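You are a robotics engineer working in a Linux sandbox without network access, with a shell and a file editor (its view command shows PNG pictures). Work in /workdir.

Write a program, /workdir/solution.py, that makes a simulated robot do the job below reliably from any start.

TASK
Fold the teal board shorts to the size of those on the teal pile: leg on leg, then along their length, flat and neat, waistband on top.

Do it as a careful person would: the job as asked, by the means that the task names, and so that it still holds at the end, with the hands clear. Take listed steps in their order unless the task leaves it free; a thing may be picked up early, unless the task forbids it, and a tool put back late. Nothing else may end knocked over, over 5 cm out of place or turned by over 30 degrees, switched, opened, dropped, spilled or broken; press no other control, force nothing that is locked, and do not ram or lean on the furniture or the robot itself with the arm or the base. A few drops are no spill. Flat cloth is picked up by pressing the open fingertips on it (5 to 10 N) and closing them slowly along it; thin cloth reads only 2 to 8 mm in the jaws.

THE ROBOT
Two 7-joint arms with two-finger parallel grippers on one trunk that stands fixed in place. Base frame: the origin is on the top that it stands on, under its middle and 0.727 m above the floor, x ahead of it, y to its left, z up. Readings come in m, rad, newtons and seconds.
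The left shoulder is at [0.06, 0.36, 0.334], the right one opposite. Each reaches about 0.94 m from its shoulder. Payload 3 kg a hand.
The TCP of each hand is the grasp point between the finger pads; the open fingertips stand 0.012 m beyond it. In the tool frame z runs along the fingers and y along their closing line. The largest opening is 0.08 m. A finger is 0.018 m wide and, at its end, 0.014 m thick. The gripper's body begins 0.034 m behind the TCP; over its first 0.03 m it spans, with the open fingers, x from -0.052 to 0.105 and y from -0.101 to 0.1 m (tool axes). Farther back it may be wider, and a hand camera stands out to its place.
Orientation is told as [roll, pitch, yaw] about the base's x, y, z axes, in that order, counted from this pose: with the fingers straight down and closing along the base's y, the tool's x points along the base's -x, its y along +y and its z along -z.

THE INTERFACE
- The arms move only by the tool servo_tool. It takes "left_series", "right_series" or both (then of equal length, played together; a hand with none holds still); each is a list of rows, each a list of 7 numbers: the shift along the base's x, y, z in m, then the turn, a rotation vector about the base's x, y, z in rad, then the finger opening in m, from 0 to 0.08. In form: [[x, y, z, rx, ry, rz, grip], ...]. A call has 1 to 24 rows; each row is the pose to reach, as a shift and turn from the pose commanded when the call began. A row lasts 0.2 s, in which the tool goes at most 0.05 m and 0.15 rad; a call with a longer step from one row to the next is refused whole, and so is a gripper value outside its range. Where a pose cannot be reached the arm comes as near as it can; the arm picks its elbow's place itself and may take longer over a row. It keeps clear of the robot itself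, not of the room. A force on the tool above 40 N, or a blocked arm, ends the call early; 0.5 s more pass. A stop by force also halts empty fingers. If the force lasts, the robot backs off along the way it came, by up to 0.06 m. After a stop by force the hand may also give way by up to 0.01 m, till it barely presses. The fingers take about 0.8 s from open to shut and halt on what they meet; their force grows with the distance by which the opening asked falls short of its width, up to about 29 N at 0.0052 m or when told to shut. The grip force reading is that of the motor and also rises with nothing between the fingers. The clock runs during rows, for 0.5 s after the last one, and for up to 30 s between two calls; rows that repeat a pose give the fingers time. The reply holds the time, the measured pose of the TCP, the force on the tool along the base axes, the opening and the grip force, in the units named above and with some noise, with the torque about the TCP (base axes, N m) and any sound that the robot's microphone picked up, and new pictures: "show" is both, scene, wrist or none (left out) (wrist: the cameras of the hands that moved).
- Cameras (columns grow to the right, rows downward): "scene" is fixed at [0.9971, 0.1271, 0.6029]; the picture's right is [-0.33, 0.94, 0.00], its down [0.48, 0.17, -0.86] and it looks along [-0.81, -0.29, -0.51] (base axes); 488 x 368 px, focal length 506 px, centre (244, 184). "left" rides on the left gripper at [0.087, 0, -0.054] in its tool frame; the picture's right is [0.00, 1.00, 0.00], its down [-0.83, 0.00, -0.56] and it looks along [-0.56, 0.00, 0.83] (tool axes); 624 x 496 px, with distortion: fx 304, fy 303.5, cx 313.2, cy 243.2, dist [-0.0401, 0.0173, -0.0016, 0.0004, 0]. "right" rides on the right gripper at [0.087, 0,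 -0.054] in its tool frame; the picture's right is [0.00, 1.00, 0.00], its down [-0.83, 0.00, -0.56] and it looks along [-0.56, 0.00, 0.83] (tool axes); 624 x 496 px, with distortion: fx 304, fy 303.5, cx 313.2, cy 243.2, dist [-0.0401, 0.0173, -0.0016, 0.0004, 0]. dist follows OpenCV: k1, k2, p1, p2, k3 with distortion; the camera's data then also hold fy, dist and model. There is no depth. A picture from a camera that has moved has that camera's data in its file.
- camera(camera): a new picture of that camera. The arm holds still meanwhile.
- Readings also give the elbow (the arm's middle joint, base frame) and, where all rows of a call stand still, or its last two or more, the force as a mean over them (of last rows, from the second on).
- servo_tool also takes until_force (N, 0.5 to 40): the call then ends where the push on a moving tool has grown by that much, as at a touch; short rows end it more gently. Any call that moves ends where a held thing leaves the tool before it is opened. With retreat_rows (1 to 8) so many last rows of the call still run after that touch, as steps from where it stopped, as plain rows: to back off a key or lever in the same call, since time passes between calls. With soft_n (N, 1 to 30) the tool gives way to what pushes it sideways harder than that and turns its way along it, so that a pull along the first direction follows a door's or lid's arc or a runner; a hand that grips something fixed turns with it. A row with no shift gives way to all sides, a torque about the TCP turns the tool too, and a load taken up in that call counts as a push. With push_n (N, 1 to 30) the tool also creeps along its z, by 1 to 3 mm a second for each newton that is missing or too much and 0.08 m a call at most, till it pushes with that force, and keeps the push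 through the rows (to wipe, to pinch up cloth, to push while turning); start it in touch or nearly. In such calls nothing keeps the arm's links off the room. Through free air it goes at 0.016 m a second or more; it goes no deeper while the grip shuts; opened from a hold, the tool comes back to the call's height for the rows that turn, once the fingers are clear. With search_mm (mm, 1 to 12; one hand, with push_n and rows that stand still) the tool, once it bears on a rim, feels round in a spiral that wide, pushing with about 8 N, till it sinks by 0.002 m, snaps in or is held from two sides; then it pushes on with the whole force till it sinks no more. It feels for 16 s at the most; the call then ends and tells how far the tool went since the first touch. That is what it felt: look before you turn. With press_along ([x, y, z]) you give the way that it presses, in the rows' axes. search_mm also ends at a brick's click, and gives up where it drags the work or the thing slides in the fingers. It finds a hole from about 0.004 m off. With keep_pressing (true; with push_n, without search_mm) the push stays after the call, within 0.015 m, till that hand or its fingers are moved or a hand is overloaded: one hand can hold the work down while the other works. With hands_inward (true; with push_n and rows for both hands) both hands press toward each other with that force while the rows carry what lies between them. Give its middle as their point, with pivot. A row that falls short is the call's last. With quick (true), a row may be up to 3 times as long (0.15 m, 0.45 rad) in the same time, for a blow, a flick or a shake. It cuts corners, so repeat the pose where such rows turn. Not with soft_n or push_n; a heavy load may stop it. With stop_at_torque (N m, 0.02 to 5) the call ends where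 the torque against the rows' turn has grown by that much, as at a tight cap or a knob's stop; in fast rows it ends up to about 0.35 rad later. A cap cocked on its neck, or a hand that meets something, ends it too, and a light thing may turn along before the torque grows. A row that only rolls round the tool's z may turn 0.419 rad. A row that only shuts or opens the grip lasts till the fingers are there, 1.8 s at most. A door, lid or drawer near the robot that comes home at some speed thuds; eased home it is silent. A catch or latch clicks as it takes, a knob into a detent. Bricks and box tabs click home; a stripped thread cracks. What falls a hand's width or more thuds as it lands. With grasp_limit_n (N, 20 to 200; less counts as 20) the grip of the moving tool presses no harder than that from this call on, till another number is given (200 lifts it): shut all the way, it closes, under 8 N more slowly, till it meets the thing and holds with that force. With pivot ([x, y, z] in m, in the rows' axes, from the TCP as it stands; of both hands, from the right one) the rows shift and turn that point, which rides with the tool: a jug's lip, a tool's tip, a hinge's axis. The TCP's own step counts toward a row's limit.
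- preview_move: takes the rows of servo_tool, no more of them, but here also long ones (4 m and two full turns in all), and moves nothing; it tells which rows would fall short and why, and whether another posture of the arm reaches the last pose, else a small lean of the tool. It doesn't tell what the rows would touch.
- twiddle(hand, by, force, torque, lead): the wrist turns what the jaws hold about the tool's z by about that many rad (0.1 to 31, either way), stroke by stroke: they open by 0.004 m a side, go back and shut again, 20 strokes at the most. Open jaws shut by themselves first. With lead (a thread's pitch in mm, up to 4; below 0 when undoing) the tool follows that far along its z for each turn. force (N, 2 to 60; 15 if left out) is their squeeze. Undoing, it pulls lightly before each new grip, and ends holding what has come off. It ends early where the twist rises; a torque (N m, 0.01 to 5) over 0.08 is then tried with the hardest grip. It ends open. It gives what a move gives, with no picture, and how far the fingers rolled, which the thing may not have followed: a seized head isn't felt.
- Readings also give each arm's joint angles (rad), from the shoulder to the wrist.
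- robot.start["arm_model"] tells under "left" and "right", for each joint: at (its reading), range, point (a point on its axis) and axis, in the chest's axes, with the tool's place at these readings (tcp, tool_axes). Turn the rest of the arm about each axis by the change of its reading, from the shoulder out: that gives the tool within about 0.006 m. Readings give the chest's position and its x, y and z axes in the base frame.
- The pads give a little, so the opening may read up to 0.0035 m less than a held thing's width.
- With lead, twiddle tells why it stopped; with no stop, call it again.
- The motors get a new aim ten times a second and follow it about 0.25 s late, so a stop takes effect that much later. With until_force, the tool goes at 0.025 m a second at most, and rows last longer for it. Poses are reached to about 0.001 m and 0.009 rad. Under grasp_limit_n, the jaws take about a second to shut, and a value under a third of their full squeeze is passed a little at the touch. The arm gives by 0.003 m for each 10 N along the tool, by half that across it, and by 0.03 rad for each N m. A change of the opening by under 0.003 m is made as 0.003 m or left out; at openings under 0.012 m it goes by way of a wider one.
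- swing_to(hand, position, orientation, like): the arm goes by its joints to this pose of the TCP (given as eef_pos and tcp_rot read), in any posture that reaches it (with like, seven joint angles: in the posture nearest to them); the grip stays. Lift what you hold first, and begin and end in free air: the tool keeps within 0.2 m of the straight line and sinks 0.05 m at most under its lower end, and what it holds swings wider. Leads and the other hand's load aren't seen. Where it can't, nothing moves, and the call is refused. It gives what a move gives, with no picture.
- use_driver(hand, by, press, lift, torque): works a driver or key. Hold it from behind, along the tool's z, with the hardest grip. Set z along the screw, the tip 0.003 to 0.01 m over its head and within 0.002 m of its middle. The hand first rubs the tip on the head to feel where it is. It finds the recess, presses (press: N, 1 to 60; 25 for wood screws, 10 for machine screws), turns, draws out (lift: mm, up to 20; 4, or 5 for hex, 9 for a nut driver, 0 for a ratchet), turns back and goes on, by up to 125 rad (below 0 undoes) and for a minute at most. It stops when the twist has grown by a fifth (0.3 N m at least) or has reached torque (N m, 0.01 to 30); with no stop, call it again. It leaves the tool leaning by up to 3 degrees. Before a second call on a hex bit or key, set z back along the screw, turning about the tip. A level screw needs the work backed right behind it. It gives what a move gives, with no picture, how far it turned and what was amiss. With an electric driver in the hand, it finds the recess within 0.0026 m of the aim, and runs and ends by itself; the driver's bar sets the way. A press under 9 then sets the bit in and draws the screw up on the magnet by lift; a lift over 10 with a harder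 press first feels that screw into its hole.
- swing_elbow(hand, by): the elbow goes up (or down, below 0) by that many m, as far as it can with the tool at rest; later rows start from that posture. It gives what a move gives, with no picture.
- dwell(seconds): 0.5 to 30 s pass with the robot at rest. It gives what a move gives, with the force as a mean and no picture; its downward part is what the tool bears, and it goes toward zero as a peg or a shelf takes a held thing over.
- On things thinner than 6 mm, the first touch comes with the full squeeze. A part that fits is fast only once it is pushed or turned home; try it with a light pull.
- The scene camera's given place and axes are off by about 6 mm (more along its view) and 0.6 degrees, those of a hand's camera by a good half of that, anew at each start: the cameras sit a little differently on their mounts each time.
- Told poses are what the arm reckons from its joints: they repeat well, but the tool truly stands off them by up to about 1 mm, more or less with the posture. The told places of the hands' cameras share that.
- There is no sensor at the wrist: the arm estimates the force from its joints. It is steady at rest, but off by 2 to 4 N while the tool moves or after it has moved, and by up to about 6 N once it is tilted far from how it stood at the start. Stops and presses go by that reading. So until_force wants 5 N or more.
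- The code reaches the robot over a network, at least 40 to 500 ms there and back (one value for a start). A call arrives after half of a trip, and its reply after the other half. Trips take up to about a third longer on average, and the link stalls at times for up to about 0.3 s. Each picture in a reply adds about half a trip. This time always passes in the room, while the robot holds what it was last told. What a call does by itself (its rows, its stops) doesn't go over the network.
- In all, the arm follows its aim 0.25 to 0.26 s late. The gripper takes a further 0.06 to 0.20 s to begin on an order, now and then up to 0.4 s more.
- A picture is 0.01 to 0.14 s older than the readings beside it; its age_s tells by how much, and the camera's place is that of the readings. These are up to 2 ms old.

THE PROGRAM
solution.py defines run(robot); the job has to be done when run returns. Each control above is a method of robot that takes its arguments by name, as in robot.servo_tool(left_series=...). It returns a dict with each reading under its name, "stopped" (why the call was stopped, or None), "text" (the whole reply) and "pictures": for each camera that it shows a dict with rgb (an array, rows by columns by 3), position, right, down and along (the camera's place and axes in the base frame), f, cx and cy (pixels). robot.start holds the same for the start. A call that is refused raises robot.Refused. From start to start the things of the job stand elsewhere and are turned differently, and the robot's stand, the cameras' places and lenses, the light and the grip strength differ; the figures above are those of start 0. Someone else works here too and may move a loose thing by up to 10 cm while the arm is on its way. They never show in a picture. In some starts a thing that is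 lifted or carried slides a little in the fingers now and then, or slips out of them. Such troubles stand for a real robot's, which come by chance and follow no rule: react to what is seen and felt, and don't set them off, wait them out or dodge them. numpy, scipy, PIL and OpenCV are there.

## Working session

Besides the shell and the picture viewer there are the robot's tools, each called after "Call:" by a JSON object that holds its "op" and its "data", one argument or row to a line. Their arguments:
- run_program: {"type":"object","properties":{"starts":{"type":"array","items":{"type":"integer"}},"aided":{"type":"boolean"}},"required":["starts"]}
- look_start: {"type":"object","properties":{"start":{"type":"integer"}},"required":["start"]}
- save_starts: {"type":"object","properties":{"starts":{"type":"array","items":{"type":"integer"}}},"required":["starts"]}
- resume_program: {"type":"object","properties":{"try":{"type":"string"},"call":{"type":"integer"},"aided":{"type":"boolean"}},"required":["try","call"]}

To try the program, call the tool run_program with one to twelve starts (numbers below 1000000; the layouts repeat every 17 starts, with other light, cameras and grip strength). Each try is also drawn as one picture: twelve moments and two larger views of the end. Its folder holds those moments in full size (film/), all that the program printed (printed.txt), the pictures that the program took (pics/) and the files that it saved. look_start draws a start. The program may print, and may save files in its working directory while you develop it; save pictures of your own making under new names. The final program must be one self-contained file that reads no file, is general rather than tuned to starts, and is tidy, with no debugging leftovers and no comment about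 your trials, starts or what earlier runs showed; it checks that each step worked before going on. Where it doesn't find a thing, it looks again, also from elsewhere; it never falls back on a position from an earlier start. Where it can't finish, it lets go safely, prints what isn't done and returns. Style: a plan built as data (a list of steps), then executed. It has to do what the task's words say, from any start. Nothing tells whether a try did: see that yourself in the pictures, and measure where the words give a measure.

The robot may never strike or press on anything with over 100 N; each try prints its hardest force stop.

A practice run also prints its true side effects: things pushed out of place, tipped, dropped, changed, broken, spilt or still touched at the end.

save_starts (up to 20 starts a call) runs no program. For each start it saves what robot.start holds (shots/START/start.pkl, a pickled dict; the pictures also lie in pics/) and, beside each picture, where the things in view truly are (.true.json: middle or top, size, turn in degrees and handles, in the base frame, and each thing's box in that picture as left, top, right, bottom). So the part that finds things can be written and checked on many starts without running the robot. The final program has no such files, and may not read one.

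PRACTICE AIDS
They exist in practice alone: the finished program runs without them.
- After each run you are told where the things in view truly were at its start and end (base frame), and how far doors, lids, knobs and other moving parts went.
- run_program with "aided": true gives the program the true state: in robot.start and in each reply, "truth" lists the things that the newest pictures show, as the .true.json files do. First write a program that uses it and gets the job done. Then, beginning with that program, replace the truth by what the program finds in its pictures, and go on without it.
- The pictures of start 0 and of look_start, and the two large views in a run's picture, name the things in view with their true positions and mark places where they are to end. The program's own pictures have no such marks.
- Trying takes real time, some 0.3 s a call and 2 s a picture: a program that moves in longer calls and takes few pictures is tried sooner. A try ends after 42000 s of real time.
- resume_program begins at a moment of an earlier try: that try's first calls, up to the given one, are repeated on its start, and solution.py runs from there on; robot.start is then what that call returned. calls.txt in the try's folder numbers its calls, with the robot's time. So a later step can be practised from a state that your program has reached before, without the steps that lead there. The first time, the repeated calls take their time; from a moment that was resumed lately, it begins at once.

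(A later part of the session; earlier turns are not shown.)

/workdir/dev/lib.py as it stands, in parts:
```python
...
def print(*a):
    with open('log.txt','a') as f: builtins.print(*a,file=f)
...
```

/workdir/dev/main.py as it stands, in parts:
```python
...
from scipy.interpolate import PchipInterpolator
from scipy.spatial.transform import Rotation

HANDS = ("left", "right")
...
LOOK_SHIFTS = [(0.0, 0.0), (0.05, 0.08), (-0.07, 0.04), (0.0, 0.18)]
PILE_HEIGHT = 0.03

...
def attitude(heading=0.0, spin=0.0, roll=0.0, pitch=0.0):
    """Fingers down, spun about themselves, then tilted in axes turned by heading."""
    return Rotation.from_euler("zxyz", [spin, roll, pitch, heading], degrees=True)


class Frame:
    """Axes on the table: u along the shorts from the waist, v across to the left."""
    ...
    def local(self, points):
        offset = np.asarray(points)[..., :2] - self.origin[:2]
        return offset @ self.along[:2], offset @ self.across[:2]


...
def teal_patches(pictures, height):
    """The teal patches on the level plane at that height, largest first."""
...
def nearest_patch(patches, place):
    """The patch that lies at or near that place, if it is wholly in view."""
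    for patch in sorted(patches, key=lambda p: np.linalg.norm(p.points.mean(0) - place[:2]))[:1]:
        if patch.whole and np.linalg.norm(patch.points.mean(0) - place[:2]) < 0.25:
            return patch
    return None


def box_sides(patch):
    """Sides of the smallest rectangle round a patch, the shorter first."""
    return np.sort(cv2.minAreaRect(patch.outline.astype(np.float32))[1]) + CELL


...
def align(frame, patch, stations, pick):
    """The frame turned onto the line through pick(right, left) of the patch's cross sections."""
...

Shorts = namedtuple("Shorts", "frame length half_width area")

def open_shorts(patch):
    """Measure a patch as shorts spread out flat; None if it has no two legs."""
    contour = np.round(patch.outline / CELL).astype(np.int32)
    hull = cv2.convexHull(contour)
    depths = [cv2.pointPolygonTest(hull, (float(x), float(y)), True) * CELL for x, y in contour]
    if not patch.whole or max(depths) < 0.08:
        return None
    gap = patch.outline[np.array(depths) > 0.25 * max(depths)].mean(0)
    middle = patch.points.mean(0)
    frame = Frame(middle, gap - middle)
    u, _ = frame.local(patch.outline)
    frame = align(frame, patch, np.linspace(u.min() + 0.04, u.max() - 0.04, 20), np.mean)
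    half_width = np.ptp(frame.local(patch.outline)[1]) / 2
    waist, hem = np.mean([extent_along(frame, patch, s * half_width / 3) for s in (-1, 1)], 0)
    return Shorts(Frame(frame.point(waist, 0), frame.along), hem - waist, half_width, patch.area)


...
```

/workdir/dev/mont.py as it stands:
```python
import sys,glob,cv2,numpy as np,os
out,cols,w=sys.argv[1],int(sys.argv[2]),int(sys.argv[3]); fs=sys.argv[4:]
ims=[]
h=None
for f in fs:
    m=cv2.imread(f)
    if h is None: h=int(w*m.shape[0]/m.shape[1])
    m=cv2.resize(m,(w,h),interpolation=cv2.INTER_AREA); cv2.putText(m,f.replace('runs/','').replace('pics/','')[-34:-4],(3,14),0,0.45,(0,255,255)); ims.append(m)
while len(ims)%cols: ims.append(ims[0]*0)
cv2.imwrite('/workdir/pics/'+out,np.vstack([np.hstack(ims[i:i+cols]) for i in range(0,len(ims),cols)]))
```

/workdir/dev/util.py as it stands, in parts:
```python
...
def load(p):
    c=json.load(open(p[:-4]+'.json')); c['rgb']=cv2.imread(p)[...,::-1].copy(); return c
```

View /workdir/runs/010_start12/film.png

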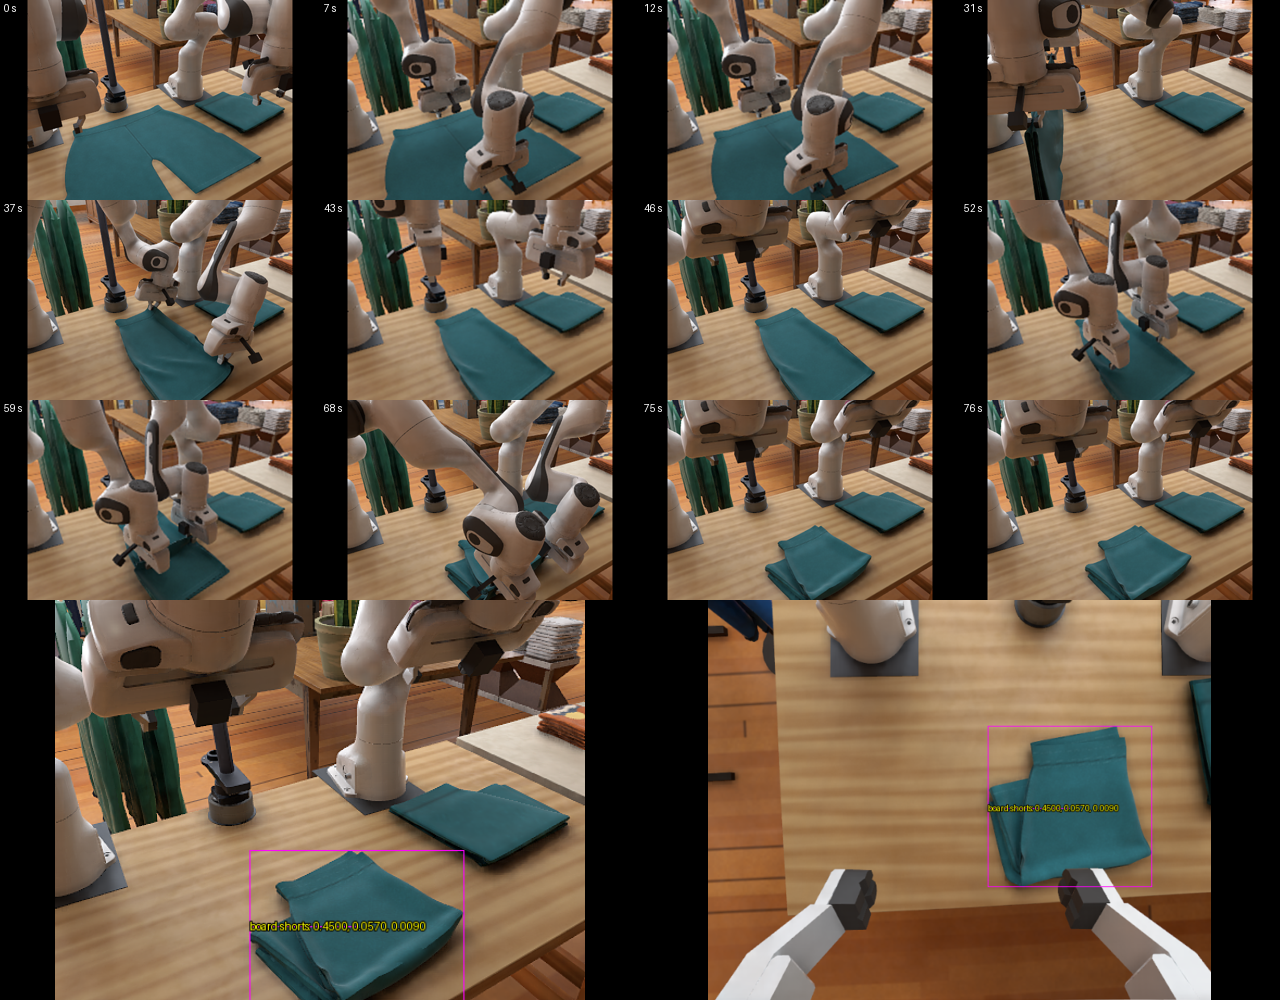

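```bash
cd /workdir && python3 - <<'E'
s=open('dev/main.py').read()
s=s.replace('''    return Rotation.from_euler("zxyz", [spin, roll, pitch, heading], degrees=True)
''','''    return (Rotation.from_euler("xyz", [roll, pitch, heading], degrees=True)
            * Rotation.from_euler("z", spin, degrees=True))
''')
s=s.replace('''from scipy.spatial.transform import Rotation
''','''from scipy.spatial import cKDTree
from scipy.spatial.transform import Rotation
''')
s=s.replace('''    middle = patch.points.mean(0)
    frame = Frame(middle, gap - middle)
    u, _ = frame.local(patch.outline)
    frame = align(frame, patch, np.linspace(u.min() + 0.04, u.max() - 0.04, 20), np.mean)
''','''    middle = patch.points.mean(0)
    frame = mirror_line(Frame(middle, gap - middle), patch)
''')
s=s.replace('''Shorts = namedtuple(''','''def mirror_line(frame, patch):
    """The frame turned about its origin onto the patch's line of symmetry."""
    outline = cKDTree(patch.outline)

    def mismatch(candidate):
        v = candidate.local(patch.outline)[1]
        return outline.query(patch.outline - 2 * np.outer(v, candidate.across[:2]))[0].mean()

    return min((Frame(frame.origin, frame.along + slope * frame.across)
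                for slope in np.linspace(-0.2, 0.2, 81)), key=mismatch)


Shorts = namedtuple(''')
s=s.replace('PILE_HEIGHT = 0.03','PILE_HEIGHT = 0.015')
open('dev/main.py','w').write(s)
E
cat > dev/t1.py <<'E'
import sys; sys.path.insert(0,'/workdir/dev')
from util import *
import main as M, time
pics={h:load(sys.argv[1]%h) for h in M.HANDS}
t=time.time()
P=M.teal_patches(pics.values(),0)
print([(p.area,p.whole) for p in P])
s=M.open_shorts(P[0]._replace(whole=True))
print(s.frame.origin,s.frame.heading,s[1:],time.time()-t)
p=M.nearest_patch(M.teal_patches([pics['left']],M.PILE_HEIGHT),P[1].points.mean(0)); print(M.box_sides(p))
E
python3 dev/t1.py 'runs/003_start0/pics/001_%s.png'; cat dev/main.py dev/trace.py > solution.py
```

```text
[(np.float64(0.232336), np.False_), (np.float64(0.0769), np.True_)]
[ 0.08692402 -0.03561784  0.        ] -1.6625007851027496 (np.float64(0.44736306955790156), np.float64(0.31001456946938843), np.float64(0.232336)) 0.08902359008789062
[0.28       0.30600002]
```

Call:
{"op": "run_program", "data": {
  "starts": [0,7,10,11],
  "aided": true
}}

```text
start 0: the program ran to its end; ended at 123 s after 67 calls; force stops 0; side effects: none; picture: runs/013_start0/film.png
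truly, at the start (base frame, m): board shorts middle [0.334, -0.042, -0.004], its own corners (two of the hem, then the upper outer ends) [[0.559, -0.369, 0.0], [0.586, 0.265, 0.0], [0.102, 0.166, 0.0], [0.085, -0.226, 0.004]], the middle of its top edge [0.093, -0.032, -0.005], 100% lying open
truly, at the end (base frame, m): board shorts middle [0.341, -0.043, -0.004], its own corners (two of the hem, then the upper outer ends) [[0.577, -0.339, -0.003], [0.603, 0.232, -0.003], [0.113, 0.167, -0.001], [0.096, -0.228, 0.003]], the middle of its top edge [0.095, -0.032, -0.005], 100% lying open
could not pinch the waistband and both legs: the fingertips did not find the table
could not reach over the centre line: the shorts are not where they were seen
could not reach over the centre line: the shorts are not where they were seen
could not reach over the centre line: the shorts are not where they were seen
could not reach over the centre line: the shorts are not where they were seen
could not reach over the centre line: the shorts are not where they were seen
not done: reach over the centre line; draw the legs together; pinch the waistband and both legs; lay leg on leg; check the first fold; reach over the second fold line; pinch both ends of that line; lay the waist on the legs; check the size against the pile

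start 7: the program ran to its end; ended at 50 s after 41 calls; force stops 0; side effects: none; picture: runs/013_start7/film.png
truly, at the start (base frame, m): board shorts middle [0.318, 0.008, -0.002], its own corners (two of the hem, then the upper outer ends) [[0.608, -0.263, 0.002], [0.498, 0.362, 0.002], [0.046, 0.161, 0.002], [0.115, -0.225, 0.006]], the middle of its top edge [0.08, -0.034, -0.003], 100% lying open; folded board shorts middle [0.308, 0.545, 0.02], turned 100.0 degrees; folded board shorts middle [0.313, 0.559, 0.003], turned 97.0 degrees
truly, at the end (base frame, m): board shorts middle [0.326, 0.009, -0.002], its own corners (two of the hem, then the upper outer ends) [[0.621, -0.226, -0.001], [0.523, 0.331, -0.001], [0.058, 0.164, 0.001], [0.126, -0.224, 0.005]], the middle of its top edge [0.083, -0.033, -0.003], 100% lying open
could not pinch the waistband and both legs: the fingertips did not find the table
could not find the shorts and the pile: could not make out the spread shorts and the pile
not done: find the shorts and the pile; reach over the centre line; draw the legs together; pinch the waistband and both legs; lay leg on leg; check the first fold; reach over the second fold line; pinch both ends of that line; lay the waist on the legs; check the size against the pile

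start 10: the program ran to its end; ended at 49 s after 41 calls; force stops 0; side effects: none; picture: runs/013_start10/film.png
truly, at the start (base frame, m): board shorts middle [0.31, 0.003, 0.002], its own corners (two of the hem, then the upper outer ends) [[0.543, -0.317, 0.006], [0.552, 0.317, 0.006], [0.071, 0.205, 0.006], [0.066, -0.188, 0.01]], the middle of its top edge [0.068, 0.006, 0.001], 100% lying open
truly, at the end (base frame, m): board shorts middle [0.317, 0.003, 0.002], its own corners (two of the hem, then the upper outer ends) [[0.56, -0.289, 0.003], [0.57, 0.285, 0.003], [0.082, 0.206, 0.004], [0.076, -0.189, 0.009]], the middle of its top edge [0.07, 0.006, 0.001], 100% lying open
could not pinch the waistband and both legs: the fingertips did not find the table
could not find the shorts and the pile: could not make out the spread shorts and the pile
not done: find the shorts and the pile; reach over the centre line; draw the legs together; pinch the waistband and both legs; lay leg on leg; check the first fold; reach over the second fold line; pinch both ends of that line; lay the waist on the legs; check the size against the pile

start 11: the program ran to its end; ended at 113 s after 67 calls; force stops 0; side effects: none; picture: runs/013_start11/film.png
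truly, at the start (base frame, m): board shorts middle [0.323, -0.025, -0.003], its own corners (two of the hem, then the upper outer ends) [[0.601, -0.308, 0.001], [0.517, 0.321, 0.001], [0.057, 0.14, 0.001], [0.11, -0.25, 0.005]], the middle of its top edge [0.083, -0.057, -0.004], 100% lying open
truly, at the end (base frame, m): board shorts middle [0.329, -0.024, -0.003], its own corners (two of the hem, then the upper outer ends) [[0.613, -0.277, -0.002], [0.538, 0.294, -0.003], [0.067, 0.142, -0.001], [0.119, -0.25, 0.004]], the middle of its top edge [0.085, -0.057, -0.004], 100% lying open
could not pinch the waistband and both legs: the fingertips did not find the table
could not reach over the centre line: the shorts are not where they were seen
could not reach over the centre line: the shorts are not where they were seen
could not reach over the centre line: the shorts are not where they were seen
could not reach over the centre line: the shorts are not where they were seen
could not reach over the centre line: the shorts are not where they were seen
not done: reach over the centre line; draw the legs together; pinch the waistband and both legs; lay leg on leg; check the first fold; reach over the second fold line; pinch both ends of that line; lay the waist on the legs; check the size against the pile
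```

```bash
cd /workdir && head -70 runs/013_start0/log.txt; ls runs/013_start0/pics | grep png | tr '\n' ' '
```

```text
glide<overlook<search t=3 | l [0.489 0.17  0.56 ] F[-3  0 -1] o80.1 g0 | r [ 0.49 -0.17  0.56] F[-2  0 -3] o80.1 g0 
   T [[0.559, -0.369, 0.0], [0.586, 0.265, 0.0], [0.102, 0.166, 0.0], [0.085, -0.226, 0.004]] [0.093, -0.032, -0.005] 0.012 1.0
glide<pass_midway<reach_centre_line t=7 | l [0.501 0.171 0.273] F[-1  2 -1] o80.1 g0 | r [ 0.28  -0.11   0.272] F[1 2 0] o50.1 g0 
glide<hover<reach_centre_line t=11 | l [ 0.525 -0.051  0.201] F[-3  0 -2] o80.1 g0 | r [ 0.126 -0.034  0.202] F[ 1  0 -2] o50.1 g0 
   edge [ 0.525 -0.051] [0. 1.] 0.035 0.025
   edge [ 0.525 -0.051] [-0. -1.] 0.035 0.033
   edge [ 0.527 -0.   ] [ 1. -0.] 0.04 0.052000000000000005
   edge [ 0.523 -0.11 ] [ 1. -0.] 0.04 0.052000000000000005
   edge [ 0.126 -0.034] [0. 1.] 0.2 0.201
   edge [ 0.126 -0.034] [-0. -1.] 0.2 0.193
   edge [ 0.126 -0.034] [-1.  0.] 0.035 0.025
glide<hover<reach_centre_line t=14 | l [ 0.537 -0.055  0.047] F[-2 -2 -1] o80.1 g0 | r [ 0.136 -0.032  0.047] F[ 0  0 -1] o50.1 g0 
   edge [ 0.136 -0.031] [-1.  0.] 0.035 0.031
   edge [ 0.537 -0.056] [0. 1.] 0.035 0.028
   edge [ 0.537 -0.056] [-0. -1.] 0.035 0.028
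   edge [ 0.539 -0.001] [ 1. -0.] 0.04 0.041
   edge [ 0.535 -0.111] [ 1. -0.] 0.04 0.041
glide<hover<gather_legs t=16 | l [ 0.538 -0.056  0.048] F[-2  0 -1] o80.1 g0 | r [ 0.136 -0.032  0.047] F[ 1  0 -1] o50.1 g0 
press<gather_legs t=18 | l [ 0.538 -0.056  0.009] F[-1  0  1] o80.1 g0 | r [ 0.136 -0.032  0.047] F[ 1  0 -1] o50.1 g0 stopped in row 3 (left hand): the force on the tool changed by as much as was asked; the commanded pose now lies on the row's line, as far along as the tool got
set_jaws<press<gather_legs t=19 | l [ 0.539 -0.056  0.009] F[-3  2  8] o80.1 g0 | r [ 0.136 -0.032  0.047] F[ 1  0 -1] o50.1 g0 
   gap 0.06 table -0.0051
stroke<gather_legs t=24 | l [ 0.539 -0.056  0.009] F[-1  1  7] o25.5 g0 | r [ 0.136 -0.032  0.047] F[ 0  0 -1] o50.1 g0 
glide<rise<gather_legs t=25 | l [ 0.538 -0.056  0.021] F[-2 -1  0] o25.8 g0 | r [ 0.136 -0.032  0.047] F[ 1  0 -1] o50.1 g0 
set_jaws<gather_legs t=27 | l [ 0.538 -0.056  0.021] F[-2 -1 -1] o64.8 g0 | r [ 0.136 -0.032  0.047] F[ 1  0 -1] o50.1 g0 
press<gather_legs t=28 | l [ 0.539 -0.056  0.01 ] F[-1  0  2] o64.8 g0 | r [ 0.136 -0.032  0.047] F[ 1  0 -1] o50.1 g0 stopped in row 2 (left hand): the force on the tool changed by as much as was asked; the commanded pose now lies on the row's line, as far along as the tool got
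set_jaws<press<gather_legs t=30 | l [ 0.539 -0.056  0.009] F[-2  0  6] o64.8 g0 | r [ 0.136 -0.032  0.047] F[ 1  0 -1] o50.1 g0 
   gap 0.008 table -0.0051
press<pinch t=31 | l [ 0.539 -0.056  0.009] F[-2  0  2] o64.8 g0 | r [ 0.137 -0.031  0.04 ] F[ 0 -1 -1] o50.1 g0 stopped in row 1 (left hand): the force on the tool changed by as much as was asked; the commanded pose now lies on the row's line, as far along as the tool got
set_jaws<press<pinch t=32 | l [ 0.539 -0.056  0.009] F[-2  1  8] o64.8 g0 | r [ 0.136 -0.031  0.033] F[ 0  1 -2] o50.1 g0 
set_jaws<press<pinch t=34 | l [ 0.539 -0.056  0.009] F[-1  1  8] o64.8 g0 | r [ 0.136 -0.031  0.025] F[ 0  0 -1] o50.1 g0 
set_jaws<press<pinch t=35 | l [ 0.539 -0.056  0.009] F[-1  1  7] o64.8 g0 | r [ 0.136 -0.032  0.018] F[ 2  0 -2] o50.1 g0 
set_jaws<press<pinch t=36 | l [ 0.539 -0.056  0.009] F[-1  0  7] o64.8 g0 | r [ 0.136 -0.031  0.009] F[0 0 2] o50.1 g0 
set_jaws<withdraw t=37 | l [ 0.539 -0.056  0.009] F[-1  0  8] o64.8 g0 | r [ 0.136 -0.031  0.009] F[0 0 2] o50.1 g0 
glide<rise<withdraw t=39 | l [ 0.538 -0.056  0.193] F[-2  0 -2] o64.8 g0 | r [ 0.136 -0.032  0.196] F[ 0  1 -2] o50.1 g0 
glide<pass_midway<overlook t=43 | l [0.501 0.171 0.267] F[-2 -1 -1] o79.8 g0 | r [ 0.28  -0.11   0.267] F[ 0  0 -1] o80.1 g0 
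   T [[0.577, -0.339, -0.003], [0.603, 0.232, -0.003], [0.113, 0.167, -0.001], [0.096, -0.228, 0.003]] [0.095, -0.032, -0.005] 0.01 1.0
glide<overlook<search t=47 | l [0.49  0.17  0.561] F[-2  1  0] o79.8 g0 | r [ 0.49  -0.171  0.56 ] F[-1  0 -3] o80.1 g0 
   T [[0.577, -0.339, -0.003], [0.603, 0.232, -0.003], [0.113, 0.167, -0.001], [0.096, -0.228, 0.003]] [0.095, -0.032, -0.005] 0.01 1.0
glide<pass_midway<reach_centre_line t=51 | l [0.5   0.169 0.266] F[-1  1 -1] o79.8 g0 | r [ 0.28  -0.109  0.266] F[ 0  1 -2] o50.1 g0 
glide<hover<reach_centre_line t=55 | l [ 0.531 -0.052  0.197] F[-1  0 -1] o79.8 g0 | r [ 0.126 -0.034  0.197] F[ 0  1 -1] o50.1 g0 
   edge [ 0.531 -0.053] [0. 1.] 0.035 None
set_jaws<withdraw t=56 | l [ 0.531 -0.052  0.197] F[-1  0 -2] o79.8 g0 | r [ 0.126 -0.035  0.197] F[ 0  1 -1] o50.1 g0 
glide<pass_midway<overlook t=60 | l [0.501 0.17  0.267] F[-1  0 -2] o79.8 g0 | r [ 0.28  -0.109  0.267] F[ 0  1 -1] o80.1 g0 
   T [[0.577, -0.339, -0.003], [0.603, 0.232, -0.003], [0.113, 0.167, -0.001], [0.096, -0.228, 0.003]] [0.095, -0.032, -0.005] 0.01 1.0
glide<overlook<search t=64 | l [0.49 0.17 0.56] F[-2  0  0] o79.8 g0 | r [ 0.489 -0.171  0.56 ] F[-1  1 -1] o80.1 g0 
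   T [[0.577, -0.339, -0.003], [0.603, 0.232, -0.003], [0.113, 0.167, -0.001], [0.096, -0.228, 0.003]] [0.095, -0.032, -0.005] 0.01 1.0
glide<pass_midway<reach_centre_line t=68 | l [0.499 0.17  0.267] F[-3  0 -1] o79.8 g0 | r [ 0.28  -0.11   0.266] F[ 0  1 -1] o50.1 g0 
glide<hover<reach_centre_line t=72 | l [ 0.532 -0.053  0.197] F[-1  1 -1] o79.8 g0 | r [ 0.127 -0.033  0.197] F[ 0  0 -1] o50.1 g0 
   edge [ 0.531 -0.053] [0. 1.] 0.035 None
set_jaws<withdraw t=73 | l [ 0.532 -0.052  0.197] F[-1  1 -1] o79.8 g0 | r [ 0.127 -0.033  0.197] F[ 0  0 -1] o50.1 g0 
glide<pass_midway<overlook t=77 | l [0.5   0.17  0.267] F[-2 -1  0] o79.8 g0 | r [ 0.28  -0.11   0.266] F[-1  1 -1] o80.1 g0 
   T [[0.577, -0.339, -0.003], [0.603, 0.232, -0.003], [0.113, 0.167, -0.001], [0.096, -0.228, 0.003]] [0.095, -0.032, -0.005] 0.01 1.0
glide<overlook<search t=80 | l [0.49 0.17 0.56] F[-2  0  0] o79.8 g0 | r [ 0.49  -0.171  0.56 ] F[-2  0 -3] o80.1 g0 
   T [[0.577, -0.339, -0.003], [0.603, 0.232, -0.003], [0.113, 0.167, -0.001], [0.096, -0.228, 0.003]] [0.095, -0.032, -0.005] 0.01 1.0
glide<pass_midway<reach_centre_line t=85 | l [0.499 0.17  0.266] F[-1  0  0] o79.8 g0 | r [ 0.28  -0.11   0.267] F[ 1  1 -1] o50.1 g0 
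glide<hover<reach_centre_line t=88 | l [ 0.532 -0.052  0.197] F[-2  0 -1] o79.8 g0 | r [ 0.127 -0.033  0.197] F[ 0  1 -2] o50.1 g0 
   edge [ 0.531 -0.053] [0. 1.] 0.035 None
set_jaws<withdraw t=90 | l [ 0.532 -0.052  0.197] F[-2  0 -1] o79.8 g0 | r [ 0.127 -0.033  0.197] F[ 0  1 -2] o50.1 g0 
glide<pass_midway<overlook t=93 | l [0.499 0.17  0.266] F[-1  1  0] o79.8 g0 | r [ 0.28  -0.11   0.268] F[ 1  1 -1] o80.1 g0 
   T [[0.577, -0.339, -0.003], [0.603, 0.232, -0.003], [0.113, 0.167, -0.001], [0.096, -0.228, 0.003]] [0.095, -0.032, -0.005] 0.01 1.0
glide<overlook<search t=97 | l [0.491 0.17  0.561] F[-2  1 -1] o79.8 g0 | r [ 0.49 -0.17  0.56] F[-1  0 -3] o80.1 g0 
   T [[0.577, -0.339, -0.003], [0.603, 0.232, -0.003], [0.113, 0.167, -0.001], [0.096, -0.228, 0.003]] [0.095, -0.032, -0.005] 0.01 1.0
glide<pass_midway<reach_centre_line t=102 | l [0.5   0.17  0.266] F[-2  0 -2] o79.8 g0 | r [ 0.28  -0.11   0.267] F[ 0  1 -1] o50.1 g0 
glide<hover<reach_centre_line t=105 | l [ 0.531 -0.052  0.197] F[-3  0 -2] o79.8 g0 | r [ 0.127 -0.034  0.198] F[ 0  0 -1] o50.1 g0 
   edge [ 0.531 -0.052] [0. 1.] 0.035 None
set_jaws<withdraw t=106 | l [ 0.531 -0.052  0.197] F[-3  0 -2] o79.8 g0 | r [ 0.127 -0.035  0.197] F[ 0  0 -1] o50.1 g0 
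glide<pass_midway<overlook t=110 | l [0.5   0.17  0.267] F[-1 -1 -1] o79.8 g0 | r [ 0.28  -0.11   0.267] F[ 1  1 -1] o80.1 g0 
   T [[0.577, -0.339, -0.003], [0.603, 0.232, -0.003], [0.113, 0.167, -0.001], [0.096, -0.228, 0.003]] [0.095, -0.032, -0.005] 0.01 1.0
glide<overlook<search t=114 | l [0.491 0.17  0.56 ] F[-2  1 -2] o79.8 g0 | r [ 0.49 -0.17  0.56] F[-1  0 -3] o80.1 g0 
   T [[0.577, -0.339, -0.003], [0.603, 0.232, -0.003], [0.113, 0.167, -0.001], [0.096, -0.228, 0.003]] [0.095, -0.032, -0.005] 0.01 1.0
000_left.png 000_right.png 000_scene.png 002_left.png 003_right.png 007_left.png 008_right.png 011_right.png 012_left.png 017_left.png 024_left.png 037_left.png 038_right.png 042_left.png 047_left.png 048_right.png 052_left.png 057_left.png 058_right.png 062_left.png 067_left.png 068_right.png 072_left.png 077_left.png 078_right.png 082_left.png 
```

```bash
cd /workdir && cat runs/013_start7/log.txt | cut -c1-200; ls runs/013_start7/pics | grep png | tr '\n' ' '
```

```text
glide<overlook<search t=2 | l [0.489 0.17  0.56 ] F[ 0  0 -1] o80.0 g0 | r [ 0.49 -0.17  0.56] F[0 1 0] o80.0 g0 
   T [[0.608, -0.263, 0.002], [0.498, 0.362, 0.002], [0.046, 0.161, 0.002], [0.115, -0.225, 0.006]] [0.08, -0.034, -0.003] 0.014 1.0
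glide<pass_midway<reach_centre_line t=6 | l [0.5   0.17  0.272] F[1 0 0] o80.0 g0 | r [ 0.28  -0.11   0.272] F[-1  0  0] o49.9 g0 
glide<hover<reach_centre_line t=10 | l [0.512 0.041 0.202] F[1 2 0] o80.0 g0 | r [ 0.118 -0.026  0.202] F[0 0 0] o49.9 g0 
   edge [0.511 0.042] [-0.2  1. ] 0.035 0.031
   edge [0.511 0.042] [ 0.2 -1. ] 0.035 0.03
   edge [0.502 0.097] [1.  0.2] 0.04 0.045
   edge [ 0.521 -0.012] [1.  0.2] 0.04 0.045
   edge [ 0.118 -0.026] [-0.2  1. ] 0.2 0.192
   edge [ 0.118 -0.026] [ 0.2 -1. ] 0.2 0.196
   edge [ 0.118 -0.026] [-1.  -0.2] 0.035 0.037
glide<hover<reach_centre_line t=12 | l [0.516 0.044 0.046] F[0 0 0] o80.0 g0 | r [ 0.116 -0.028  0.047] F[0 0 0] o49.9 g0 
   edge [ 0.116 -0.028] [-1.  -0.2] 0.035 0.03
   edge [0.516 0.043] [-0.2  1. ] 0.035 0.03
   edge [0.516 0.043] [ 0.2 -1. ] 0.035 0.03
   edge [0.507 0.097] [1.  0.2] 0.04 0.04
   edge [ 0.526 -0.011] [1.  0.2] 0.04 0.04
glide<hover<gather_legs t=13 | l [0.517 0.043 0.048] F[ 0 -1  0] o80.0 g0 | r [ 0.116 -0.028  0.047] F[0 0 0] o49.9 g0 
press<gather_legs t=16 | l [0.516 0.043 0.011] F[1 0 2] o80.0 g0 | r [ 0.116 -0.028  0.047] F[0 0 0] o49.9 g0 stopped in row 3 (left hand): the force on the tool changed by as much as was asked; the c
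set_jaws<press<gather_legs t=17 | l [0.517 0.042 0.01 ] F[-1  1  8] o80.0 g0 | r [ 0.116 -0.028  0.047] F[0 0 0] o49.9 g0 
   gap 0.066 table -0.0037999999999999996
stroke<gather_legs t=22 | l [0.517 0.043 0.01 ] F[0 0 5] o20.2 g0 | r [ 0.116 -0.028  0.047] F[0 0 0] o49.9 g0 
glide<rise<gather_legs t=23 | l [0.516 0.043 0.024] F[ 0  0 -2] o20.3 g0 | r [ 0.116 -0.028  0.047] F[0 0 0] o49.9 g0 
set_jaws<gather_legs t=24 | l [0.516 0.043 0.024] F[ 0  0 -2] o65.3 g0 | r [ 0.116 -0.028  0.047] F[0 0 0] o49.9 g0 
press<gather_legs t=26 | l [0.517 0.043 0.011] F[0 1 2] o65.3 g0 | r [ 0.116 -0.028  0.047] F[-1  0  0] o49.9 g0 stopped in row 2 (left hand): the force on the tool changed by as much as was asked; th
set_jaws<press<gather_legs t=27 | l [0.517 0.043 0.01 ] F[-2  2  7] o65.3 g0 | r [ 0.116 -0.028  0.047] F[0 0 0] o49.9 g0 
   gap 0.003 table -0.0037999999999999996
press<pinch t=28 | l [0.517 0.042 0.01 ] F[-1  1  3] o65.3 g0 | r [ 0.116 -0.028  0.042] F[ 0  0 -1] o49.9 g0 stopped in row 1 (left hand): the force on the tool changed by as much as was asked; the c
set_jaws<press<pinch t=29 | l [0.517 0.042 0.01 ] F[-3  2  8] o65.3 g0 | r [ 0.116 -0.027  0.035] F[0 0 0] o49.9 g0 
set_jaws<press<pinch t=30 | l [0.517 0.042 0.01 ] F[-2  2  7] o65.3 g0 | r [ 0.116 -0.028  0.028] F[-1  0  0] o49.9 g0 
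set_jaws<press<pinch t=31 | l [0.517 0.043 0.01 ] F[-2  0  7] o65.3 g0 | r [ 0.116 -0.028  0.022] F[-1  0  0] o49.9 g0 
set_jaws<press<pinch t=32 | l [0.517 0.043 0.01 ] F[-2  0  8] o65.3 g0 | r [ 0.116 -0.028  0.016] F[-1  0  0] o49.9 g0 
set_jaws<withdraw t=33 | l [0.517 0.043 0.01 ] F[-2  0  7] o65.3 g0 | r [ 0.116 -0.028  0.016] F[-1  0  0] o49.9 g0 
glide<rise<withdraw t=35 | l [0.517 0.043 0.196] F[ 1  0 -2] o65.3 g0 | r [ 0.116 -0.028  0.198] F[ 0  0 -1] o49.9 g0 
glide<pass_midway<overlook t=39 | l [0.5   0.17  0.268] F[ 1 -1 -2] o80.0 g0 | r [ 0.28  -0.11   0.268] F[-1  0 -1] o80.0 g0 
   T [[0.621, -0.226, -0.001], [0.523, 0.331, -0.001], [0.058, 0.164, 0.001], [0.126, -0.224, 0.005]] [0.083, -0.033, -0.003] 0.012 1.0
glide<overlook<search t=42 | l [0.49 0.17 0.56] F[ 1  0 -1] o80.0 g0 | r [ 0.491 -0.171  0.559] F[-1  1  0] o80.0 g0 
   T [[0.621, -0.226, -0.001], [0.523, 0.331, -0.001], [0.058, 0.164, 0.001], [0.126, -0.224, 0.005]] [0.083, -0.033, -0.003] 0.012 1.0
glide<overlook<search t=44 | l [0.54 0.25 0.56] F[ 0  0 -1] o80.0 g0 | r [ 0.539 -0.25   0.56 ] F[-1  1  0] o80.0 g0 
   T [[0.621, -0.226, -0.001], [0.523, 0.331, -0.001], [0.058, 0.164, 0.001], [0.126, -0.224, 0.005]] [0.083, -0.033, -0.003] 0.012 1.0
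glide<overlook<search t=46 | l [0.419 0.209 0.56 ] F[ 1  1 -1] o80.0 g0 | r [ 0.42 -0.21  0.56] F[ 0 -1 -1] o80.0 g0 
   T [[0.621, -0.226, -0.001], [0.523, 0.331, -0.001], [0.058, 0.164, 0.001], [0.126, -0.224, 0.005]] [0.083, -0.033, -0.003] 0.012 1.0
glide<overlook<search t=49 | l [0.491 0.35  0.56 ] F[ 0  1 -1] o80.0 g0 | r [ 0.49 -0.35  0.56] F[0 1 0] o80.0 g0 
   T [[0.621, -0.226, -0.001], [0.523, 0.331, -0.001], [0.058, 0.164, 0.001], [0.126, -0.224, 0.005]] [0.083, -0.033, -0.003] 0.012 1.0
set_jaws<withdraw t=50 | l [0.491 0.351 0.56 ] F[ 0  1 -1] o80.0 g0 | r [ 0.49 -0.35  0.56] F[0 1 0] o80.0 g0 
000_left.png 000_right.png 000_scene.png 002_left.png 003_right.png 007_left.png 008_right.png 011_right.png 012_left.png 016_left.png 023_left.png 036_left.png 037_right.png 040_left.png 041_right.png 043_left.png 044_right.png 046_left.png 047_right.png 
```

```bash
cd /workdir && d=runs/013_start0/pics; python3 dev/mont.py a.png 4 400 $d/002_left.png $d/003_right.png $d/007_left.png $d/008_right.png $d/011_right.png $d/012_left.png $d/017_left.png $d/024_left.png $d/037_left.png $d/038_right.png runs/013_start7/pics/036_left.png runs/013_start7/pics/023_left.png
```

```text
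(no output)
```

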